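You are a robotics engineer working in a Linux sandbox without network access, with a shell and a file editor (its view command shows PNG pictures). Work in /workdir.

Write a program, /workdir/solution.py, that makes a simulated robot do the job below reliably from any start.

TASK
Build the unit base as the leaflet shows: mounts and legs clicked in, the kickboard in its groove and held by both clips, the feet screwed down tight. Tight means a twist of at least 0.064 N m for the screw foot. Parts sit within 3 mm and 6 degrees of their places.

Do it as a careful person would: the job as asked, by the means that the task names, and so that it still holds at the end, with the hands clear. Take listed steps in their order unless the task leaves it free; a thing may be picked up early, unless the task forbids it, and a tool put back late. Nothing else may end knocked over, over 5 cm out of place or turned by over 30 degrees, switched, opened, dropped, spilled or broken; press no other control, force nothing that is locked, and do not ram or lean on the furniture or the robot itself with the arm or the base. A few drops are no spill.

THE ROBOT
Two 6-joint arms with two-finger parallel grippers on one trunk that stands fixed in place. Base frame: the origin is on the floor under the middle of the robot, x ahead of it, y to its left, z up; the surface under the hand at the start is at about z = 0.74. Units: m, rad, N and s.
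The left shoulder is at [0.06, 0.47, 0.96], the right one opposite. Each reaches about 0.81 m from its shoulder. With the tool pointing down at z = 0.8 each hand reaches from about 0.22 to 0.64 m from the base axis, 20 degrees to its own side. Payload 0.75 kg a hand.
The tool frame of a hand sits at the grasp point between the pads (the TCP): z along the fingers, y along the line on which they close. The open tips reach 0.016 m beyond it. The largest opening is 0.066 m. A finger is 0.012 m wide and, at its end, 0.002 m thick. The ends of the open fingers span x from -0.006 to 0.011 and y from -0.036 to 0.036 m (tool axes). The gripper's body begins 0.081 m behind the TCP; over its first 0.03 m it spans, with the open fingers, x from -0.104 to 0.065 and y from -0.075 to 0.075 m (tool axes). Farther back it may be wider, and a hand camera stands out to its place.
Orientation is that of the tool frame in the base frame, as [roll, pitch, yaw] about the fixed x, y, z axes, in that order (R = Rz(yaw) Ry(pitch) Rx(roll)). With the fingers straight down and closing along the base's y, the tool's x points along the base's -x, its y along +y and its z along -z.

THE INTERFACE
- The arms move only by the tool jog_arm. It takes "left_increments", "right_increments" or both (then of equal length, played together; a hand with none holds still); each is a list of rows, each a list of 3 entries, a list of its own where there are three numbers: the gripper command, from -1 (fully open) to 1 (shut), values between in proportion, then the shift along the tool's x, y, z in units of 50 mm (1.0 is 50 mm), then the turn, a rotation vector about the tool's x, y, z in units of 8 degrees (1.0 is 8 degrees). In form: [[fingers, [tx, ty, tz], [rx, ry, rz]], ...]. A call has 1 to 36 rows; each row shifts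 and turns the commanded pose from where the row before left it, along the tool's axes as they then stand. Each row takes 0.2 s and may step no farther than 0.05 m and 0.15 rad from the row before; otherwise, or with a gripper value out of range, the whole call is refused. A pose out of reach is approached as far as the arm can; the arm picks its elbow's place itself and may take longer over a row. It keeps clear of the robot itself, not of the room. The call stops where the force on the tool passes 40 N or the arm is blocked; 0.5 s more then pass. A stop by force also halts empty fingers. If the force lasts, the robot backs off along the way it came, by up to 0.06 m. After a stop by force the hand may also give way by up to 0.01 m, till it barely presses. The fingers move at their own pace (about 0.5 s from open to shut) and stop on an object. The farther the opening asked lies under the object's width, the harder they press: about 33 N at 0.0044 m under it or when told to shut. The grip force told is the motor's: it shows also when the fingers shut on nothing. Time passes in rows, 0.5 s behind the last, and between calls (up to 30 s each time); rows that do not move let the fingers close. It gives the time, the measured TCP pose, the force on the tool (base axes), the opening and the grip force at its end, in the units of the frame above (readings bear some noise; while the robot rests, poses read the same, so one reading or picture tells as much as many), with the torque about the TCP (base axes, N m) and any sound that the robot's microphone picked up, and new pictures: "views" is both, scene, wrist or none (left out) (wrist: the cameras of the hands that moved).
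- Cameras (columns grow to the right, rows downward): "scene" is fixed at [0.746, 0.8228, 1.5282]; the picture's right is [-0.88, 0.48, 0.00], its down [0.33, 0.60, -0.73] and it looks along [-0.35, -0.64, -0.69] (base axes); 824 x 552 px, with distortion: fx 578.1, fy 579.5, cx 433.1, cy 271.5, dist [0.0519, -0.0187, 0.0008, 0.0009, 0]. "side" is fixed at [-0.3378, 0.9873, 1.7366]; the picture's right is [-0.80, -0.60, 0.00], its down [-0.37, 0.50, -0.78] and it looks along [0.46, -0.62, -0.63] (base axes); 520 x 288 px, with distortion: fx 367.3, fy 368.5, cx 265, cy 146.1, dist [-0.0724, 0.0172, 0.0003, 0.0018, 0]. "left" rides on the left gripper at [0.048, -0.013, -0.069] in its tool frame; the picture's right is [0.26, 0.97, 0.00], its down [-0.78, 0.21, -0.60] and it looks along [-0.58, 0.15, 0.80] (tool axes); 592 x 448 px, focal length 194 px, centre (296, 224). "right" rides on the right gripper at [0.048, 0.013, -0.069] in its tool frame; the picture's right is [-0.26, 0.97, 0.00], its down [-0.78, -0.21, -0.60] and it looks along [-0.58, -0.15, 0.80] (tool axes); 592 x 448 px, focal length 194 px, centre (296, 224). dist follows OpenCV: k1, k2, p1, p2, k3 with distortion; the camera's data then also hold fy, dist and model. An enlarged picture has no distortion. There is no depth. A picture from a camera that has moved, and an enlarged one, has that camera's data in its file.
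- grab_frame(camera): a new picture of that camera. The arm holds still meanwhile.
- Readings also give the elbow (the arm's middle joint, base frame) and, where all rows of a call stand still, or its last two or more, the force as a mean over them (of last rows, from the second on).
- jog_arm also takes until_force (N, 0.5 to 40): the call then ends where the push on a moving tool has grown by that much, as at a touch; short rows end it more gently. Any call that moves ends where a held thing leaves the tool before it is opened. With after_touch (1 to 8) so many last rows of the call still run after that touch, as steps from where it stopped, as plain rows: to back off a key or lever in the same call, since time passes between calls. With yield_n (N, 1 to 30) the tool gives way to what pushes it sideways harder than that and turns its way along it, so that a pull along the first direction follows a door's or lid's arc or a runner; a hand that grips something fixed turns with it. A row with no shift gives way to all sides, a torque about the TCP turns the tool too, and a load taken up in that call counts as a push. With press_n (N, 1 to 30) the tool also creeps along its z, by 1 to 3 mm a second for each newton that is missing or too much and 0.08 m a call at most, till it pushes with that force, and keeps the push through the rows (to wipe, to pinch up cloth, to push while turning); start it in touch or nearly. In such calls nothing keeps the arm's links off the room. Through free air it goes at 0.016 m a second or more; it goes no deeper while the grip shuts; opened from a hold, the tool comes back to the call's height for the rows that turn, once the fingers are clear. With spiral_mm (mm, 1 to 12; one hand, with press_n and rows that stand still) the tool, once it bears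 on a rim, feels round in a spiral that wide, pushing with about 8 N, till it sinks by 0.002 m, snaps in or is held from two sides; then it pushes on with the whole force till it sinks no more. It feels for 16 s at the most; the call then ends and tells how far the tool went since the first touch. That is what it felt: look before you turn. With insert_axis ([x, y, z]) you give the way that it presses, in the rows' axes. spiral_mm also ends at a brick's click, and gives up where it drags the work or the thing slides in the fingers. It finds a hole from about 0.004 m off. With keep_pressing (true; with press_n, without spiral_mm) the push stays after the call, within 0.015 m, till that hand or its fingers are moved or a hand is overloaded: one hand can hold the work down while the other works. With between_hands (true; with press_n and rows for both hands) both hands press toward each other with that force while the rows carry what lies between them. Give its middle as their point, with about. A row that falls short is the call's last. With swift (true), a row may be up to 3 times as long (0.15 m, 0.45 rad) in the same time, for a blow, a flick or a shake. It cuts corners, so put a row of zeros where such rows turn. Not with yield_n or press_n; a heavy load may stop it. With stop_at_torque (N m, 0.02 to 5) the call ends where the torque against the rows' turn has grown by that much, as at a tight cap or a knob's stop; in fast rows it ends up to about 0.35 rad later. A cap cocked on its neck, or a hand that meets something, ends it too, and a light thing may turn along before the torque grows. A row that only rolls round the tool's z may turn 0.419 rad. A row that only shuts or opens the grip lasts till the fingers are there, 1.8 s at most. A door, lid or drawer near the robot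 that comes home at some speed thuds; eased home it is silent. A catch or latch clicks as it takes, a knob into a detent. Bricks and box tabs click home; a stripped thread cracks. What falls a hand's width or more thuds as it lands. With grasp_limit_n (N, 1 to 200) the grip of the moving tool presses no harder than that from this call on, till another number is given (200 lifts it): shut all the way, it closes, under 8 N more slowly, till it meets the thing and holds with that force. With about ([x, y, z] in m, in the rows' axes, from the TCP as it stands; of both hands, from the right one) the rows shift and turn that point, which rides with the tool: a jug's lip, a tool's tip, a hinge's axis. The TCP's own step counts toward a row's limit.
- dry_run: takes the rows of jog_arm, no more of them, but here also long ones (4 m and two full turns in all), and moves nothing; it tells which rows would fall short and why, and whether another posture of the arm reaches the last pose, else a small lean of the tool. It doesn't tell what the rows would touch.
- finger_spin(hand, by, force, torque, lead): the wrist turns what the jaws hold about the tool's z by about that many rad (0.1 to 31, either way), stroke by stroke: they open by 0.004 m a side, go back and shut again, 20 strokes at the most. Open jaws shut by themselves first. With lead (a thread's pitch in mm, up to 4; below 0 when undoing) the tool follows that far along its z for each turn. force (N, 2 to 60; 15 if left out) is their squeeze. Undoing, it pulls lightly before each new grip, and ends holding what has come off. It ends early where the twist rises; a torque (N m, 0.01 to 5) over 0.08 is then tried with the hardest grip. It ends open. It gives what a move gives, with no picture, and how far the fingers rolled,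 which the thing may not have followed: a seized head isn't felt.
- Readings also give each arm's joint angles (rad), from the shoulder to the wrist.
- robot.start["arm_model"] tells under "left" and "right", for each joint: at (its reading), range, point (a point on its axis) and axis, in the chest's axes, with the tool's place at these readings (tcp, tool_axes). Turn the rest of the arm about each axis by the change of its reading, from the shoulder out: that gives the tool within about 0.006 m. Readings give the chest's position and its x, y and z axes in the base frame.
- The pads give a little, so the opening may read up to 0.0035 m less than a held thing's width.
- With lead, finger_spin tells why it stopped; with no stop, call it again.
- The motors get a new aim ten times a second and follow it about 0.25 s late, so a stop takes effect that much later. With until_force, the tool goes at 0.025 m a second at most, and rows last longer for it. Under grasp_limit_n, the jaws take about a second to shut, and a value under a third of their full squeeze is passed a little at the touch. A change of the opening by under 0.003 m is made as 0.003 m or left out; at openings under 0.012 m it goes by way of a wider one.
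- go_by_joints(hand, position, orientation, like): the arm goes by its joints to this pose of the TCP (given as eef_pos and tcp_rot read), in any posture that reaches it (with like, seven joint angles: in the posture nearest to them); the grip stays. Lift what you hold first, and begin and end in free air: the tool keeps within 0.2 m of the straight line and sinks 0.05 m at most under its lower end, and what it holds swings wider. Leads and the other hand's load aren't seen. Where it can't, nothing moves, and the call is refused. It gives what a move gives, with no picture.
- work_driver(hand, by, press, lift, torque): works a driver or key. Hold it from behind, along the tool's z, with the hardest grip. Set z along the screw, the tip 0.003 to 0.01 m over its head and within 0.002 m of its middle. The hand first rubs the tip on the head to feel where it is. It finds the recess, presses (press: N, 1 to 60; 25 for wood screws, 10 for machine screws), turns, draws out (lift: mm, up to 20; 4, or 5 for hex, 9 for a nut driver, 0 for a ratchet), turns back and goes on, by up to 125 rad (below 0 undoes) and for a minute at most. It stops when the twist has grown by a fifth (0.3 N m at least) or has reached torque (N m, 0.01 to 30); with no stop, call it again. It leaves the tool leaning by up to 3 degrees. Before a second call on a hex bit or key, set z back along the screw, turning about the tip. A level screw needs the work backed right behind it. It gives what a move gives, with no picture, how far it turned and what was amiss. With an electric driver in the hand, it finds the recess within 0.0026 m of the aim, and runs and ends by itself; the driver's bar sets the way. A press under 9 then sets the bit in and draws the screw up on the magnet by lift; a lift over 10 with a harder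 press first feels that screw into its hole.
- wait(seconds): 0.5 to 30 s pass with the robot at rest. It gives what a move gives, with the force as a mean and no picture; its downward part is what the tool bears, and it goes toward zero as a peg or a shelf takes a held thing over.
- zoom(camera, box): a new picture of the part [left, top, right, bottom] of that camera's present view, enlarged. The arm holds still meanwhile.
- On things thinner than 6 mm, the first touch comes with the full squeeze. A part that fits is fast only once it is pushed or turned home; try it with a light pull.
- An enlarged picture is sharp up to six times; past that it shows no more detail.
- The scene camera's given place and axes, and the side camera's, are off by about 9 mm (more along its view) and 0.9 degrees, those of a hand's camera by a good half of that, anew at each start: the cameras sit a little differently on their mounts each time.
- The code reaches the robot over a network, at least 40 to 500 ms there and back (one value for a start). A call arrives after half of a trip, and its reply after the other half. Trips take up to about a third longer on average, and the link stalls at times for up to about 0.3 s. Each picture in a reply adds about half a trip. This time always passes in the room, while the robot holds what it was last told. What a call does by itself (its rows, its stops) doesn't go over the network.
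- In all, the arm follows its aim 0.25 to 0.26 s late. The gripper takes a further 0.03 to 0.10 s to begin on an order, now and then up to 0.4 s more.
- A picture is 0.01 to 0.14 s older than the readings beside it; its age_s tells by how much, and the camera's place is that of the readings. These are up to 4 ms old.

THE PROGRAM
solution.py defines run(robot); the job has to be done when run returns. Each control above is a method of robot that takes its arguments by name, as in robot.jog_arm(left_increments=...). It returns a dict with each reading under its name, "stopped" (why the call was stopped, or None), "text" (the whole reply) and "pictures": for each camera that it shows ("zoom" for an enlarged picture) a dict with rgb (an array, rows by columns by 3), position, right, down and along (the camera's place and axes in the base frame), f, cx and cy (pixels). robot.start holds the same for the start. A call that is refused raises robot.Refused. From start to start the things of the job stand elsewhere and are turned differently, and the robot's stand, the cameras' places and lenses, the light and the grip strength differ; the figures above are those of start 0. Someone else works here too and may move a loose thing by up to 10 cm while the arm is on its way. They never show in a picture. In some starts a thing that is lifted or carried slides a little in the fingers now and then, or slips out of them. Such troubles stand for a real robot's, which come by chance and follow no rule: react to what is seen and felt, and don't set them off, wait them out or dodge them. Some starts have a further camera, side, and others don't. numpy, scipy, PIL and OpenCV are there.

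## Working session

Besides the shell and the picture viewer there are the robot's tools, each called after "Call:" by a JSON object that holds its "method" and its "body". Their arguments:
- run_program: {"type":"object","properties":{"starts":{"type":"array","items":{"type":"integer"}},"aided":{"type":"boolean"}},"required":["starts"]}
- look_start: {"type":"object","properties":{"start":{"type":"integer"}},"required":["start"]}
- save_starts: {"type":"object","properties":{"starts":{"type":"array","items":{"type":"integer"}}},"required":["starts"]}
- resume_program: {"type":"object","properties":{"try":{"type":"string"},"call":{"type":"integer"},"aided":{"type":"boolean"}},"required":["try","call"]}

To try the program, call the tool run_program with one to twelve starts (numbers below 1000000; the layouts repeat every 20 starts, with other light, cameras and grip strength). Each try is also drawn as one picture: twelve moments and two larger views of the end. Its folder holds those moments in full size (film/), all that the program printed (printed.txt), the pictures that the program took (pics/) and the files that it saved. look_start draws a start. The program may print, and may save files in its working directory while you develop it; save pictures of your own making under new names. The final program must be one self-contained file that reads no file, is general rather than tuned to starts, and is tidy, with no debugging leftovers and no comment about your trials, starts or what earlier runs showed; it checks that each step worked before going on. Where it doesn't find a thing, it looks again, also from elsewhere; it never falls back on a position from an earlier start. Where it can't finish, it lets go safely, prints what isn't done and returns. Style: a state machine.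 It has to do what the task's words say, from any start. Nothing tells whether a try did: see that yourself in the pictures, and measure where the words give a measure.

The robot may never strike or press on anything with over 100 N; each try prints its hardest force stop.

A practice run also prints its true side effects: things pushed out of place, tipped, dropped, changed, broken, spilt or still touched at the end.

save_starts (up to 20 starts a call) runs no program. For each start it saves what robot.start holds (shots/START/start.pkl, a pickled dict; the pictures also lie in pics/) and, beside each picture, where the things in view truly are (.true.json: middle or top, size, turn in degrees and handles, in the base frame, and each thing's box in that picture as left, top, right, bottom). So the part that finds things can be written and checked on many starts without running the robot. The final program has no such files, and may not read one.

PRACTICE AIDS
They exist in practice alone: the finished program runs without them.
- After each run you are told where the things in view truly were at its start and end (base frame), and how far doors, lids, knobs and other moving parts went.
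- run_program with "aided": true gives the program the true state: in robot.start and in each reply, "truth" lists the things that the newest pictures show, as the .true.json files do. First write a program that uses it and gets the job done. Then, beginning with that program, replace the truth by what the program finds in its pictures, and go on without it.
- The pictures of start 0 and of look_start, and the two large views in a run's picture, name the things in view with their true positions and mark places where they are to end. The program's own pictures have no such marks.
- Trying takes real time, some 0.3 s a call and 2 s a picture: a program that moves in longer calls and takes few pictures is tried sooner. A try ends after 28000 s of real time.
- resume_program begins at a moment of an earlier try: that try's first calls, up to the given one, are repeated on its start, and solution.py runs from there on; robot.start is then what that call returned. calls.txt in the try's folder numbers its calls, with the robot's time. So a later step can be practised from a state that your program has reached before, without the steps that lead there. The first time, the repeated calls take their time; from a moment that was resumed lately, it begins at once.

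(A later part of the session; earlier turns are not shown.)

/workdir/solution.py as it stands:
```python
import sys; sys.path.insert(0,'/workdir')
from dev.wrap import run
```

```bash
cd /workdir && ls && wc -l src/*.py && cat build.py && cat dev/wrap.py && cat dev/cfg.json
```

```text
__pycache__
build.py
dev
ex.py
ex2.py
kin.py
lay.py
mont.py
old
pics
plot.py
prog.py
runs
shots
sil.py
solution.py
src
st
start0
tst.py
v
vis.py
   103 src/a_head.py
   116 src/b_parts.py
   270 src/c_arm.py
   122 src/d_space.py
   375 src/e_view.py
   201 src/f_find.py
   284 src/g_plan.py
   199 src/h_robot.py
   590 src/k_builder.py
  2260 total
import glob,sys
src=''.join(open(f).read() for f in sorted(glob.glob('/workdir/src/*.py')))
open('/workdir/prog.py','w').write(src)
if 'final' in sys.argv: open('/workdir/solution.py','w').write(src)
"""Development wrapper: logs, debug pictures, state pickles for resuming."""
import sys,os,json,pickle,time,io,traceback
os.environ['OMP_NUM_THREADS']='1'
sys.path.insert(0,'/workdir')
import importlib.util
import prog
from prog import *
np.set_printoptions(precision=2,suppress=True,linewidth=200)
LOG=None
def log(*a):
    print(*a,file=LOG,flush=True)
class Proxy:
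    def __init__(s,r,n=0): s.r=r;s.n=n;s.start=r.start;s.Refused=r.Refused;s.t=r.start.get('time_s',0)
    def __getattr__(s,k):
        if k.startswith('__'): raise AttributeError(k)
        f=getattr(s.r,k)
        def g(**kw):
            try: out=f(**kw)
            except s.Refused as e:
                s.n+=1;log('   REFUSED',k,str(e)[:200]);raise
            s.n+=1;s.t=out.get('time_s',s.t)
            ex=[l for l in out['text'].splitlines() if l.startswith('heard')]
            if ex or out.get('stopped'): log('   *',s.n,ex,out.get('stopped'))
            return out
        return g
class P(pickle.Pickler):
    def persistent_id(s,o): return 'robot' if isinstance(o,Proxy) else o.name if isinstance(o,Kind) else None
def dump(b,state,px):
    fv=b.first_views;b.first_views=fv[:1]
    for v in fv[:1]+[a.sight for a in b.arms if a.sight]: v.classes=None
    f=io.BytesIO();P(f).dump((b,state.__name__));b.first_views=fv
    import zlib
    open(f'st_{px.n:04d}.pz','wb').write(zlib.compress(f.getvalue(),1))
def load(path,px):
    import zlib
    class U(pickle.Unpickler):
        def persistent_load(s,o): return px if o=='robot' else [k for k in KINDS if k.name==o][0]
    b,name=U(io.BytesIO(zlib.decompress(open(path,'rb').read()))).load()
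    for t in b.seats+b.parts+([b.move.part] if b.move else []): t.kind=[k for k in KINDS if k.name==t.kind.name][0]
    for a in b.arms:
        if not hasattr(a,'pose'): a.pose=a._read_pose()
    if b.move and not hasattr(b.move,'landings'): b.move.landings=[]
    if b.move and not hasattr(b.move,'drift'): b.move.drift=0.0
    if b.move and b.move.origin is None: b.move.origin=b.move.part.pose@inv(b.move.held)
    for k,v in dict(nipping=False,hindered=False,drag=None).items(): b.__dict__.setdefault(k,v)
    if b.move: b.move.__dict__.setdefault('opening',b.move.width+JAW_ROOM)
    if not hasattr(b,'pending'): b.pending=[b.seat] if b.seat else []
    for t in b.seats: t.__dict__.setdefault('tries',0)
    return b,name
def picture(views,model,pose,masks,guess,name):
    ims=[]
    for v,m in zip(views,masks or [v.hidden for v in views]):
        im=np.ascontiguousarray(255*(v.rgb[:,:,::-1]/255)**.7).astype(np.uint8);cv2.drawContours(im,cv2.findContours(m,1,1)[0],-1,(255,100,0),1)
        for T,c in((guess,(0,0,255)),(pose,(0,255,0))):
            for u in model.outline(v,T,m)[1]:cv2.circle(im,tuple(np.round(u).astype(int)),1,c,-1)
        ims.append(cv2.resize(im,(592,448),interpolation=cv2.INTER_AREA))
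    cv2.imwrite(name,np.hstack(ims),[1,80])
def instrument(px,cur):
    fe=prog.fit_edges;k=[0]
    def fit_edges(model,views,guess,spread,reaches,masks=None,axes=np.eye(4)):
        f=fe(model,views,guess,spread,reaches,masks,axes)
        if cur[0] not in('survey','calibrate','make_ready') and not(cur[0]=='find_floor' and reaches[0]>30):
            k[0]+=1;n=getattr(getattr(model,'kind',None),'name','floor');name=f'f{px.n:04d}_{k[0]%100:02d}_{cur[0]}_{n}.jpg'
            pv=at(*model.pivot);d=step_of(inv(guess@pv)@f.pose@pv)
            log('   fit',name[:-4],f.matched,'%.2f'%f.share,'d',(d[:3]*1e3).round(1),np.degrees(d[3:]).round(1))
            picture(views,model,f.pose,masks,guess,name)
            vs=[dict(rgb=cv2.imencode('.png',v.rgb.astype(np.uint8))[1],q=v.q,width=v.width,f=v.f,centre=v.centre,size=v.size,load=v.load,arm={k:getattr(v.arm,k) for k in('side','offsets','stand','eye','wood','white','shoulder')}) for v in views]
            pickle.dump((n,vs,guess,spread,reaches,masks and [np.packbits(m>0) for m in masks],axes,(getattr(model,'above',0),n!='floor' and model.kind.pieces)),open(name[:-4]+'.pk','wb'))
        return f
    prog.fit_edges=fit_edges
    def wrap(name,text):
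        f=getattr(Arm,name)
        def g(s,*a,**kw):
            n=px.n;r=f(s,*a,**kw);log('   '+name,text(s,r,*a,**kw),'calls',px.n-n);return r
        setattr(Arm,name,g)
    wrap('reach',lambda s,r,tool,tolerance,tries=3,point=PAD:f'{s.miss(tool,point)*1e3}')
    wrap('settle',lambda s,r,tool,point,tol:f'{s.miss(tool,point)*1e3} trim {s.trim*1e3}')
    wrap('push',lambda s,r,f:f'{np.array(f)} p {spot(s.tool(),PAD)*1e3} F {s.read("ft_force")}')
    wrap('set_jaws',lambda s,r,o,limit=200:f'{o:.4f} -> {s.read("width")} {s.read("finger_force")}')
    sk=Builder.stroke
    def stroke(arm,left,twists):
        n=len(twists);r=sk(arm,left,twists);log('   stroke',round(left*1e3,1),r,round(np.median(twists),2),np.round(twists[max(n,len(twists)-8):],2));return r
    Builder.stroke=staticmethod(stroke)
    h=Builder.height;lastn=[0]
    def height(s):
        r=h(s);m=s.move
        if lastn[0]==px.n: return r
        lastn[0]=px.n;log('   height %.1f'%(r*1e3),'xy',(spot(inv(m.seat.local if m.seat else m.goal)@inv(s.floor)@m.arm.tool()@m.held)[:2]*1e3).round(1),'F',m.arm.read('ft_force'));return r
    Builder.height=height
def run(robot):
    global LOG
    LOG=open('log.txt','w');cur=['']
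    cfg=json.load(open('/workdir/dev/cfg.json'))
    if robot.start.get('time_s',0)>0:
        px=Proxy(robot,cfg['call']);b,name=load(f"/workdir/runs/{cfg['try']}/st_{cfg['call']:04d}.pz",px);state=getattr(b,cfg.get('state') or name);b.troubles=0
    else:
        px=Proxy(robot);b=Builder(px);state=b.make_ready
    instrument(px,cur);prog.print=lambda *a:log('!!' if not str(a[0]).startswith(' ') else '',*a,*([traceback.format_exc()] if sys.exc_info()[0] not in (None,Trouble) else []))
    if cfg.get('exp'):
        import dev.exp;cur[0]='exp';return getattr(dev.exp,cfg['exp'])(b,px,log)
    t0=time.time();c0=time.process_time();last=-1;n=0
    while state:
        cur[0]=state.__name__;m=b.move;info=''
        if m and cur[0] in('examine','pick','carry'):
            lean=lambda T:np.degrees(np.arccos(np.clip(-T[2,2],-1,1)))
            info='%s %s at %s tilt %d lean %d/%d w %.3f -> %s'%(m.arm.side,m.part.kind.name,(spot(m.part.pose)*1e3).round(0),np.degrees(tilt_of(m.part.pose)),lean(m.part.pose@inv(m.held)),lean(m.goal@inv(m.held)),m.width,('seat' if m.seat else 'station tilt %d'%np.degrees(tilt_of(m.goal)))+str((spot(m.goal)*1e3).round(0)))
        log(f'[{px.n} t{px.t:.0f} r{time.time()-t0:.0f} c{time.process_time()-c0:.0f}]',cur[0],info)
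        if px.n!=last and b.table is not None and cur[0] in('choose','pick','carry','insert','slot_in','recover'): dump(b,state,px);last=px.n
        if cfg.get('until') and eval(cfg['until'],dict(b=b,px=px,name=cur[0],n=n,done=sum(s.done for s in b.seats))): break
        try: state=b.step(state)
        except Exception:
            log(traceback.format_exc());print(traceback.format_exc()[-600:]);break
        if cur[0]=='survey':
            for p in b.parts: log('   part',p.kind.name,(spot(p.pose,p.kind.middle)*1e3).round(0),int(np.degrees(tilt_of(p.pose))))
            log('   missing',[k.name for k in b.missing()])
        if cur[0] in('find_floor','calibrate') and b.floor is not None: log('   floor',(spot(b.floor)*1e3).round(1),np.degrees(yaw_of(b.floor)).round(1))
        n+=1
    s=f'done {sum(s.done for s in b.seats)}/15 troubles {b.troubles} calls {px.n} t {px.t:.0f} real {time.time()-t0:.0f} cpu {time.process_time()-c0:.0f}'
    log(s);print(s)
{"until":"b.troubles>7 or px.n>2600"}
```

```bash
cd /workdir && cat src/a_head.py src/b_parts.py src/c_arm.py src/d_space.py
```

```text
"""Builds the unit base: mounts, legs, kickboard, clips and feet, in the leaflet's order.

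The program is a state machine (class Builder). It calibrates both arms on the floor board,
finds the parts with the hand cameras, and brings each part to its seat, by way of the board
where one grasp cannot do it. Poses are 4 x 4 matrices in the base frame; units are m, rad, N.
"""
import copy
import itertools
from dataclasses import dataclass, field, replace

import cv2
import numpy as np
from numpy.linalg import inv, norm
from scipy import ndimage
from scipy.linalg import block_diag
from scipy.optimize import least_squares
from scipy.spatial import ConvexHull
from scipy.spatial.transform import Rotation


class Trouble(Exception):
    """A step did not work out; the robot has to let go and look again."""


# ---------------------------------------------------------------------------------- geometry

X, Y, Z = np.eye(3)


def at(x=0.0, y=0.0, z=0.0):
    """A translation, or an array of them."""
    p = np.stack(np.broadcast_arrays(x, y, z), -1)
    pose = np.zeros(p.shape[:-1] + (4, 4)) + np.eye(4)
    pose[..., :3, 3] = p
    return pose


def about(axis, angle):
    """A turn about a coordinate axis, or an array of them."""
    pose = np.zeros(np.shape(angle) + (4, 4)) + np.eye(4)
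    i, j = (axis + 1) % 3, (axis + 2) % 3
    pose[..., i, i] = pose[..., j, j] = np.cos(angle)
    pose[..., j, i] = np.sin(angle)
    pose[..., i, j] = -np.sin(angle)
    return pose


def rx(angle):
    return about(0, angle)


def ry(angle):
    return about(1, angle)


def rz(angle):
    return about(2, angle)


def pose_of(step):
    """The pose for a shift and a rotation vector."""
    pose = at(*step[:3])
    pose[:3, :3] = Rotation.from_rotvec(step[3:6]).as_matrix()
    return pose


def step_of(pose):
    """The shift and the rotation vector of a pose, or of each in a row of poses."""
    return np.concatenate([pose[..., :3, 3], Rotation.from_matrix(pose[..., :3, :3]).as_rotvec()], -1)


def place(pose, points):
    """Points (n x 3) carried by a pose or by an array of poses."""
    return np.asarray(points) @ pose[..., :3, :3].swapaxes(-1, -2) + pose[..., None, :3, 3]


def spot(pose, point=(0.0, 0.0, 0.0)):
    """One point carried by a pose or by an array of poses."""
    return place(pose, [point])[..., 0, :]


def unit(v):
    return v / np.maximum(norm(v, axis=-1, keepdims=True), 1e-12)


def yaw_of(pose):
    return np.arctan2(pose[1, 0], pose[0, 0])


def tilt_of(pose):
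    return np.arccos(np.clip(pose[..., 2, 2], -1, 1))


def straight(start, end, stride):
    """Poses on the straight way between two poses, without the first."""
    step = step_of(inv(start) @ end)
    count = int(max(norm(step[:3]), 0.2 * norm(step[3:])) / stride) + 1
    return np.array([start @ pose_of(step * k / count) for k in range(1, count + 1)])


def lattice(*axes):
    """All combinations of the values along each axis, one in each row."""
    return np.array(list(itertools.product(*axes)), float)


# ------------------------------------------------------------------------------------- parts

TABLE = 0.74
FLOOR_HALF = np.array([0.15, 0.14])
FLOOR_THICKNESS = 0.018
GROOVE = (-0.1208, -0.1033)
HOLES = lattice((-0.1, 0.1), (-0.068, 0.09))
HOLE_RADIUS = 0.0075
PAD = np.array([0.003, 0.0, 0.006])


def lathe(*rings):
    """Corners of a convex turned shape, from (radius, height) pairs in mm."""
    angle = np.arange(48) * np.pi / 24
    return np.concatenate([np.c_[r * np.cos(angle), r * np.sin(angle), np.full(48, z)]
                           for r, z in rings]) / 1000


def block(xs, ys, zs):
    """Corners of a box, from its limits in mm."""
    return lattice(xs, ys, zs) / 1000


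@dataclass(eq=False)
class Kind:
    """A kind of part. Its frame lies at the end that goes down, with z along its axis."""
    name: str
    colour: str
    pieces: list        # convex pieces that make up its shape
    tilts: tuple        # the tilts (degrees) at which it can rest on a level top
    holds: list         # height, width and steepest lean (degrees) of each place to grip it
    entry: float        # how far it goes down from the rim of its seat
    play: float         # how far off the middle of its seat it still goes in
    snaps: bool = False
    round: bool = True
    convex: bool = False
    halt: float = 0.0   # how far over its seat it stops, to be aimed anew

    def __post_init__(self):
        self.corners = np.concatenate(self.pieces)
        self.hulls = [self.corners] if self.convex else self.pieces
        self.caught = self.halt + min(0.55 * (self.entry - self.halt), 0.006)
        self.middle = np.array([0.0, 0.0, self.corners[:, 2].max() / 2])
        self.flip = at(*self.middle) @ ry(np.pi) @ at(*-self.middle)

    def resting(self, tilt, yaw):
        """The pose in which it rests on the plane z = 0, with its middle over the origin."""
        pose = rz(yaw) @ rx(np.radians(tilt)) @ at(*-self.middle)
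        return at(z=-place(pose, self.corners)[:, 2].min()) @ pose


RAILS = [block((x - 13, x + 13), (8, 16), (45, 82)) for x in (-100, 100)]
KICKBOARD_STAND = block((-65, 65), (-31, 31), (-5, 27))
FLOOR_BLOCK = block((-150, 150), (-140, 140), (-18, 0))
HOLDER = block((-76, 76), (-76, 76), (0, 17))
MOUNT = Kind('mount', 'black', [lathe((7, 0), (7, 10)), lathe((28, 10.5), (28, 14), (27, 15)),
                                lathe((20.5, 15), (20.5, 35))],
             (0, 27, 109, 180), [(0.03, 0.041, 60)], 0.0105, 0.0005, snaps=True)
LEG = Kind('leg', 'black', [lathe((15, 0), (16, 1), (16, 20)), lathe((18, 20), (18, 52)),
                            lathe((16, 52), (16, 84), (15, 85))],
           (0, 90), [(0.069, 0.032, 90), (0.042, 0.036, 130)], 0.020, 0.001, snaps=True)
KICKBOARD = Kind('kickboard', 'green',
                 [block((x, x + 30), (-8, 8), (0, 88)) for x in range(-150, 150, 30)],
                 (0, 90), [(0.068, 0.016, 40)], 0.005, 0.004, round=False, convex=True)
CLIP = Kind('clip', 'orange', [lathe((20.5, 0), (20.5, 16)), block((-3, 3), (-33, -19), (0, 16)),
                               block((-8.7, 8.7), (-35, -32), (0, 16))],
            (0,), [(0.013, 0.041, 40)], 0.033, 0.001, round=False, halt=0.023)
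FOOT = Kind('foot', 'grey', [lathe((9, 0), (10.3, 2), (10.3, 20)), lathe((24.8, 20), (24.8, 36))],
            (0, 52, 90, 180), [(0.030, 0.0495, 130)], 0.0085, 0.001)
KINDS = (MOUNT, LEG, KICKBOARD, CLIP, FOOT)
FOOT_TIGHT = 0.0695
FOOT_PITCH = 0.004


@dataclass(eq=False)
class Part:
    """A loose part and where it was last seen."""
    kind: Kind
    pose: np.ndarray
    failures: int = 0


@dataclass(eq=False)
class Seat:
    """A place for a part, in the frame of the floor board's upper face."""
    kind: Kind
    local: np.ndarray
    seen: np.ndarray = None  # where its part was last seen to sit
    filled: bool = False
    snapped: bool = False
    done: bool = False
    tries: int = 0           # how often its part was seen to be not quite home


def make_seats():
    """All seats, in the order of the leaflet's steps."""
    return ([Seat(MOUNT, at(x, y, -0.0105)) for x, y in HOLES]
            + [Seat(LEG, at(x, y, 0.0045)) for x, y in HOLES]
            + [Seat(KICKBOARD, at(0.0, np.mean(GROOVE), -0.005))]
            + [Seat(CLIP, at(x, y, 0.0565)) for x, y in HOLES if y < 0]
            + [Seat(FOOT, at(x, y, 0.081)) for x, y in HOLES])


def aim_clips(seats, kickboard):
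    """Turns the clips' seats so that their tabs point at the rails of the seated kickboard."""
    for seat in (seat for seat in seats if seat.kind is CLIP):
        hole = spot(seat.local)
        way = spot(kickboard, (hole[0], 0.0105, 0.06)) - hole
        seat.local = at(*hole) @ rz(np.arctan2(way[0], -way[1]))


def solids_of(kind, pose):
    """The convex solids that a part takes up."""
    return [place(pose, piece) for piece in kind.pieces + (RAILS if kind is KICKBOARD else [])]


# -------------------------------------------------------------------------------------- arms

UPPER_ARM, BEND = np.hypot(0.3, 0.05955), np.arctan2(0.05955, 0.3)
FOREARM, HAND = 0.3, 0.1997
FULL_OPENING, JAW_ROOM = 0.066, 0.014
JOINT_LOW = np.array([-2.0, -0.9, 0.50, -2.0, 0.28, -2.9])
JOINT_HIGH = np.array([2.0, 1.19, 2.75, 2.0, 2.08, 2.9])
STIFFNESS = np.array([100.0, 300.0, 300.0, 50.0, 100.0, 50.0])
RUN_UP = np.array([0.02, 0.035, 0.028, 0.02, 0.02, 0.02])


def camera_of(picture):
    """The pose of a picture's camera, as the joints' readings give it."""
    axes = np.transpose([picture[name] for name in ('right', 'down', 'along')])
    return pose_of(np.r_[picture['position'], Rotation.from_matrix(axes).as_rotvec()])


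class Arm:
    """One soft arm. Its commands make up for sag, joint friction and the force it exerts."""

    def __init__(self, robot, side):
        self.robot, self.side = robot, side
        self.sign = 1 if side == 'left' else -1
        self.shoulder = np.array([0.06, 0.47 * self.sign, 0.96])
        self.reply = robot.start
        self.pose = self._read_pose()
        self.offsets, self.stand = np.zeros(6), np.eye(4)
        self.eye = self.nominal_eye = inv(self.pose) @ camera_of(robot.start['pictures'][side])
        self.wood, self.white = np.zeros(3), 0.0
        self.sag = np.array([0.0, -0.015, -0.007, 0.0, 0.0, 0.0])
        self.slack = np.array([0.005, 0.012, 0.007, 0.003, 0.003, 0.004])
        self.bearing, self.trim = np.zeros(6), np.zeros(6)
        self.force = np.zeros(3)
        self.opening = FULL_OPENING
        self.load, self.sight = [], None
        self.sounds = []
        self.command, self.goal, self.anchored = self.pose, self.joints(), False

    # Kinematics

    def adopt(self, errors):
        """Takes on errors of the joint readings, of the camera's mount and of the arm's stand."""
        self.offsets, self.eye = errors[:6], self.nominal_eye @ pose_of(errors[6:12])
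        self.stand = at(*self.shoulder) @ pose_of(errors[12:]) @ at(*-self.shoulder)

    def elbow(self, q):
        return (at(*self.shoulder) @ rz(q[..., 0]) @ ry(q[..., 1] + BEND) @ at(z=UPPER_ARM)
                @ ry(q[..., 2] - BEND - np.pi / 2))

    def forward(self, q):
        return (self.elbow(q) @ at(FOREARM) @ rx(q[..., 3]) @ ry(q[..., 4]) @ rx(q[..., 5])
                @ at(HAND) @ ry(np.pi / 2))

    def jacobian(self, q):
        tool = self.forward(q)
        steps = [step_of(inv(tool) @ moved) for moved in self.forward(q + 1e-5 * np.eye(6))]
        return np.kron(np.eye(2), tool[:3, :3]) @ np.transpose(steps) / 1e-5

    def tool_at(self, q):
        """Where the tool truly is when the joints read q."""
        return self.stand @ self.forward(q + self.offsets)

    def joints_for(self, tool):
        """The joint readings that bring the tool to a pose, or to each of many."""
        tool = inv(self.stand) @ tool
        wrist = tool[..., :3, 3] - HAND * tool[..., :3, 2] - self.shoulder
        out, up = norm(wrist[..., :2], axis=-1), wrist[..., 2]
        span = np.hypot(out, up)
        cosine = (UPPER_ARM ** 2 + span ** 2 - FOREARM ** 2) / (2 * UPPER_ARM * span)
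        raised = np.arctan2(out, up) - np.arccos(np.clip(cosine, -1, 1))
        pitch = np.arctan2(UPPER_ARM * np.cos(raised) - up, out - UPPER_ARM * np.sin(raised))
        heading = np.arctan2(wrist[..., 1], wrist[..., 0])
        rest = ry(-pitch) @ rz(-heading) @ tool @ ry(-np.pi / 2)
        return np.stack([heading, raised - BEND, pitch + np.pi / 2 - raised + BEND,
                         np.arctan2(rest[..., 1, 0], -rest[..., 2, 0]),
                         np.arccos(np.clip(rest[..., 0, 0], -1, 1)),
                         np.arctan2(rest[..., 0, 1], rest[..., 0, 2])], -1) - self.offsets

    @staticmethod
    def strain(q):
        """A cost for postures near full stretch or a straight wrist; infinite out of range."""
        cost = (6 * np.maximum(0.9 - q[..., 2], 0) ** 2 + 6 * np.maximum(0.6 - q[..., 4], 0) ** 2
                + 0.1 * q[..., 3] ** 2 + 0.02 * q[..., 5] ** 2)
        return np.where(((q >= JOINT_LOW) & (q <= JOINT_HIGH)).all(-1), cost, np.inf)

    def facing(self, point, lean=0.0, sway=0.0, roll=0.0):
        """A tool pose at a point: fingers down, then leaning outward, sideways, and rolled."""
        heading = np.arctan2(*(point - self.shoulder)[1::-1])
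        return at(*point) @ rz(heading) @ ry(np.pi - lean) @ rx(sway) @ rz(roll)

    # Readings

    def read(self, name):
        return np.array(self.reply[f'{self.side}_{name}'])

    def _read_pose(self):
        turn = Rotation.from_euler('xyz', self.read('tcp_rot')).as_rotvec()
        return pose_of(np.r_[self.read('eef_pos'), turn])

    def joints(self):
        """The joint readings, refined by the finer reading of the tool's pose."""
        q = np.delete(self.read('joint angles'), 2)
        q[[0, 3, 5]] *= -self.sign
        tool = self.forward(q)
        miss = np.kron(np.eye(2), tool[:3, :3]) @ step_of(inv(tool) @ self.pose)
        weight = np.diag([1, 1, 1, 0.3, 0.3, 0.3])
        slope = weight @ self.jacobian(q)
        return q + np.linalg.solve(slope.T @ slope + 0.01 * np.eye(6), slope.T @ weight @ miss)

    def tool(self):
        return self.tool_at(self.joints())

    def holds(self, width):
        return abs(self.read('width') + 0.001 - width) < 0.0035

    def twist(self):
        """The torque against a roll of the tool, with that of the joint's own friction."""
        return -self.pose[:3, 2] @ self.read('wrist_torque')

    def has_heard(self, sound):
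        return any(sound in line for line in self.sounds)

    # Commands

    def _take(self, reply):
        self.reply = reply
        self.pose = self._read_pose()
        self.sounds += [line for line in reply['text'].splitlines() if line.startswith('heard')]
        if reply['stopped']:
            self.command, self.goal = self.pose, self.joints()
            self.force, self.trim, self.anchored = np.zeros(3), np.zeros(6), False
            raise Trouble(f'{self.side} arm: {reply["stopped"]}')

    def _play(self, commands, **options):
        """Sends joint commands, one row each, or more where the step is long."""
        grip, rows = 1 - 2 * self.opening / FULL_OPENING, []
        for target in self.forward(np.array(commands)):
            for pose in straight(self.command, target, 0.029):
                step = step_of(inv(self.command) @ pose)
                rows.append([grip, (step[:3] / 0.05).tolist(), (np.degrees(step[3:]) / 8).tolist()])
                self.command = pose
        for first in range(0, len(rows), 36):
            self._take(self.robot.jog_arm(**{f'{self.side}_increments': rows[first:first + 36]},
                                          **options))

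    def _torque(self, q, force):
        slope = self.jacobian(q + self.offsets)
        lever = self.tool_at(q)[:3, :3] @ PAD
        return slope.T @ np.r_[force, np.cross(lever, force)]

    def _aim(self, q):
        """The command under which the joints come to rest at q."""
        give = self._torque(q, self.force) / STIFFNESS if self.force.any() else 0.0
        stretch = max(1.0, (norm((spot(self.forward(q)) - self.shoulder)[:2]) / 0.4) ** 2)
        return q + self.sag * [1, stretch, 1, 1, 1, 1] + self.trim + self.slack * self.bearing + give

    def anchor(self):
        """Makes the commanded pose known again; the hand has to be in free air."""
        if not self.anchored:
            self.goal, self.bearing = self.joints(), np.zeros(6)
            self.command = self.forward(self._aim(self.goal))
            turn = Rotation.from_matrix(self.command[:3, :3]).as_euler('xyz')
            try:
                self._take(self.robot.go_by_joints(
                    hand=self.side, position=spot(self.command).tolist(), orientation=turn.tolist(),
                    like=self.read('joint angles').tolist()))
                self.anchored = True
            except self.robot.Refused:
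                self.command = self.pose

    def follow(self, path):
        """Moves along joint positions, taking up the slack of each joint that turns back."""
        commands = []
        for q in path:
            before = self.bearing
            self.bearing = np.clip(before + (q - self.goal) / 0.001, -1, 1)
            if abs(self.bearing - before).max() > 0.9:
                commands.append(self._aim(self.goal) - 0.15 * self.slack * self.bearing)
            commands.append(self._aim(q))
            self.goal = q
        self._play(commands)

    def within_range(self, path):
        if ((path < JOINT_LOW - 0.13) | (path > JOINT_HIGH + 0.1)).any():
            raise Trouble(f'{self.side} arm: out of reach')
        return path

    def miss(self, tool, point=PAD):
        """How far a point that rides with the tool is from where a tool pose would put it."""
        return spot(tool, point) - spot(self.tool(), point)

    def slide(self, tool, stride=0.005):
        """Moves the tool straight to a pose."""
        way = straight(self.tool_at(self.goal), tool, stride)
        self.follow(self.within_range(self.joints_for(way)))

    def reach(self, tool, tolerance, tries=3, point=PAD):
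        """Slides to a pose and corrects what the joints then lag; tells how far off it stays."""
        self.slide(tool)
        for _ in range(tries):
            if not tolerance < norm(self.miss(tool, point)) < 0.02:
                break
            lag = self.goal - self.joints()
            self.bearing = np.clip(self.bearing + np.clip(lag / 0.003, -1, 1), -1, 1)
            self.trim = self.trim + 0.6 * lag
            self.rest()
        return norm(self.miss(tool, point))

    def settle(self, tool, point, tolerance):
        """Comes down to a pose with a run-up in each joint, till a point is right.

        The first go ends a little higher, for the sag at this place is not known yet.
        """
        self.goal, below = self.within_range(self.joints_for(at(z=[0, -0.008]) @ tool))
        self.bearing = np.where(below >= self.goal, 1.0, -1.0)
        run_up = self.bearing * RUN_UP + below - self.goal

        def come_down():
            self._play([self._aim(self.goal) - k * run_up for k in (1.2, 1, 0.5, 0.25, 0.1, 0)])

        if not self.trim.any():
            goal, self.goal = self.goal, 2 * self.goal - below
            come_down()
            self.goal, self.trim = goal, np.clip(0.9 * (self.goal - self.joints()), -0.02, 0.02)
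        for gain in (0.7, 0.6, 0.5, 0.4, 0.0):
            come_down()
            miss = norm(self.miss(tool, point) * [1, 1, 0.3])
            if not tolerance < miss < 0.02:
                break
            self.trim = self.trim + gain * (self.goal - self.joints())
        if miss > 0.004:
            self.anchored = False
            raise Trouble(f'{self.side} arm: does not come to its aim')

    def push(self, force):
        """Exerts a force from where the tool now is; a force of zero lets it relax."""
        self.goal, self.force = self.joints(), np.array(force, float)
        self.bearing = np.tanh(self._torque(self.goal, self.force) / STIFFNESS / 0.002)
        self._play([self._aim(self.goal)] * 3)

    def rest(self):
        self._play([self._aim(self.goal)])

    def set_jaws(self, opening, limit=200):
        self.opening = opening
        self._play([self._aim(self.goal)], grasp_limit_n=limit)
        self.rest()

    def let_go(self):
        """Unloads the arm, so that it does not spring away, and opens the jaws."""
        self.push(np.zeros(3))
        self.set_jaws(min(self.read('width') + JAW_ROOM + 0.004, FULL_OPENING))

    def roll(self, angle):
        """Turns the last joint alone, to an angle."""
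        self.follow(np.linspace(self.goal, np.r_[self.goal[:5], angle], 40)[1:]
                    if abs(angle - self.goal[5]) > 0.5 else [np.r_[self.goal[:5], angle]])

    def measure_play(self):
        """Swings all joints a little to find their sag and the slack that friction leaves."""
        way, lags = np.array([1, 1, -1, 1, 1, 1]), []
        for start, end in ((0, 0.04), (0.04, 0)) * 3:
            commands = [self.goal + self.sag + k * way for k in np.linspace(start, end, 6)[1:]]
            self._play(commands)
            lags.append(commands[-1] - self.joints())
        forth, back = np.mean(lags[2::2], 0), np.mean(lags[1::2], 0)
        self.slack = np.clip((forth - back) / 2 * way, 0.002, 0.02)
        self.sag, self.bearing = (forth + back) / 2, -way


# -------------------------------------------------------------------------------- free space

CELL = 0.0025
GRID_LOW, GRID_SHAPE = np.array([-0.1, -0.9]), (440, 720)
GRID = GRID_LOW + CELL * np.stack(np.indices(GRID_SHAPE), -1)
UNSEEN_HEIGHT = 0.81  # up to here there may be a part that has been moved since it was seen


def fill_hull(image, points, value=1):
    """Paints the convex hull of (column, row) points."""
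    corners = np.round(np.clip(points, -8000, 8000) * 16).astype(np.int32)
    cv2.fillConvexPoly(image, cv2.convexHull(corners), value, shift=4)
    return image


def grown(image, radius):
    size = 2 * int(round(radius)) + 1
    return cv2.dilate(image, cv2.getStructuringElement(cv2.MORPH_ELLIPSE, (size, size)))


def footprint(points):
    """The grid cells under the convex hull of some points."""
    cells = (points[:, 1::-1] - GRID_LOW[::-1]) / CELL
    return fill_hull(np.zeros(GRID_SHAPE, np.uint8), cells) > 0


def look_up(image, points):
    """The values of a grid map under some points."""
    cells = np.round((points[..., :2] - GRID_LOW) / CELL).astype(int)
    cells = np.clip(cells, 0, np.array(GRID_SHAPE) - 1)
    return image[cells[..., 0], cells[..., 1]]


def bare_ground():
    """Heights of the table and of the robot's own stand."""
    heights = np.full(GRID_SHAPE, TABLE, np.float32)
    heights[GRID[..., 0] < 0.175] = 0.835
    heights[np.hypot(GRID[..., 0] - 0.06, abs(GRID[..., 1]) - 0.47) < 0.075] = 1.0
    return heights


def finger_points(opening):
    """Points on the two fingers, in the tool frame."""
    points = []
    for back in (0, 4, 9, 15, 22, 31, 42, 55, 70):
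        half, thick = 5 + 0.29 * back, 2.5 + 0.48 * back
        points += [(3 + x * half, side * (500 * opening + y * thick), 15.5 - back)
                   for x in (-1, 0, 1) for y in (0, 1) for side in (-1, 1)]
    return np.array(points) / 1000


BODY_POINTS = np.concatenate([
    block(np.linspace(-104, 65, 9), np.linspace(-75, 75, 8), [-81]),
    block((-104, -20, 65), (-75, 0, 75), [-111]),
    block((35, 55, 72), (-35, 0, 35), [-56]),
    block((-45, 45), (-45, 45), (-160, -230))])


class Space:
    """A height map of all that the hand, the forearm and a carried part have to stay above."""

    def __init__(self, ground, solids):
        self.heights = ground.copy()
        for points in solids:
            under = footprint(points)
            self.heights[under] = np.maximum(self.heights[under], points[:, 2].max())
        self.maps = {margin: grown(self.heights, margin / 1000 / CELL) for margin in (2, 7, 12, 25)}

    def gap(self, points, margin):
        """The least height of points over all that lies within a margin (mm) beside them."""
        return (points[..., 2] - look_up(self.maps[margin], points)).min(-1)

    @staticmethod
    def _body(arm, q):
        forearm = place(arm.elbow(q), block(np.linspace(60, 300, 7), (-30, 30), [0]))
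        return np.concatenate([place(arm.tool_at(q), BODY_POINTS), forearm - 0.045 * Z], -2)

    def crowding(self, arm, q, opening):
        """A cost for postures that come close to things; infinite where they would touch."""
        fingers, body = place(arm.tool_at(q), finger_points(opening)), self._body(arm, q)
        cost = (0.6 * (self.gap(fingers, 7) < 0) + 0.15 * (self.gap(fingers, 12) < 0)
                + np.clip(1 - self.gap(body, 25) / 0.02, 0, 1))
        return np.where((self.gap(fingers, 2) > 0) & (self.gap(body, 12) > 0.004), cost, np.inf)

    def headroom(self, arm, q, margin, ground=TABLE):
        """The least height over things along a path, for the arm and for what it carries."""
        hand = np.concatenate([finger_points(arm.opening or 0.05), *arm.load])
        points = np.concatenate([place(arm.tool_at(q), hand), self._body(arm, q)], -2)
        return np.minimum(self.gap(points, margin), points[..., 2].min(-1) - ground).min(-1)

    @staticmethod
    def _climb(arm, q, height):
        """The path from a posture up to a height, drawn in as far as the reach asks."""
        tool = arm.tool_at(q)
        inward = unit((arm.shoulder - spot(tool)) * [1, 1, 0])
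        rise = max(height - tool[2, 3], 0)
        for pull in (0.0, 0.01, 0.02, 0.04, 0.06, 0.09, 0.12, -0.03, -0.06):
            top = at(*(rise * Z + pull * inward)) @ tool
            if np.isfinite(arm.strain(arm.joints_for(top))):
                path = np.vstack([q, arm.joints_for(straight(tool, top, 0.012))])
                if abs(np.diff(path, axis=0)).max() < 0.4:
                    return path
        return q[None]

    def route(self, arm, goal):
        """Three legs to a posture: up, across at the lowest clear height, and down."""
        best, best_room = None, -np.inf
        for height in np.arange(0.80, 1.13, 0.02):
            up, down = self._climb(arm, arm.goal, height), self._climb(arm, goal, height)[::-1]
            probe = arm.forward(np.linspace(up[-1], down[0], 20))
            length = sum(max(norm(step[:3]), 0.22 * norm(step[3:]))
                         for step in map(step_of, inv(probe[:-1]) @ probe[1:]))
            across = np.linspace(up[-1], down[0], int(length / 0.012) + 2)
            room = (min(self.headroom(arm, across, 25, UNSEEN_HEIGHT) - 0.025, 0)
                    + min(self.headroom(arm, np.vstack([up, down]), 2) + 0.004, 0))
            if room > best_room + 0.002:
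                best, best_room = (up, across, down), room
            if room >= 0:
                break
        return best
```

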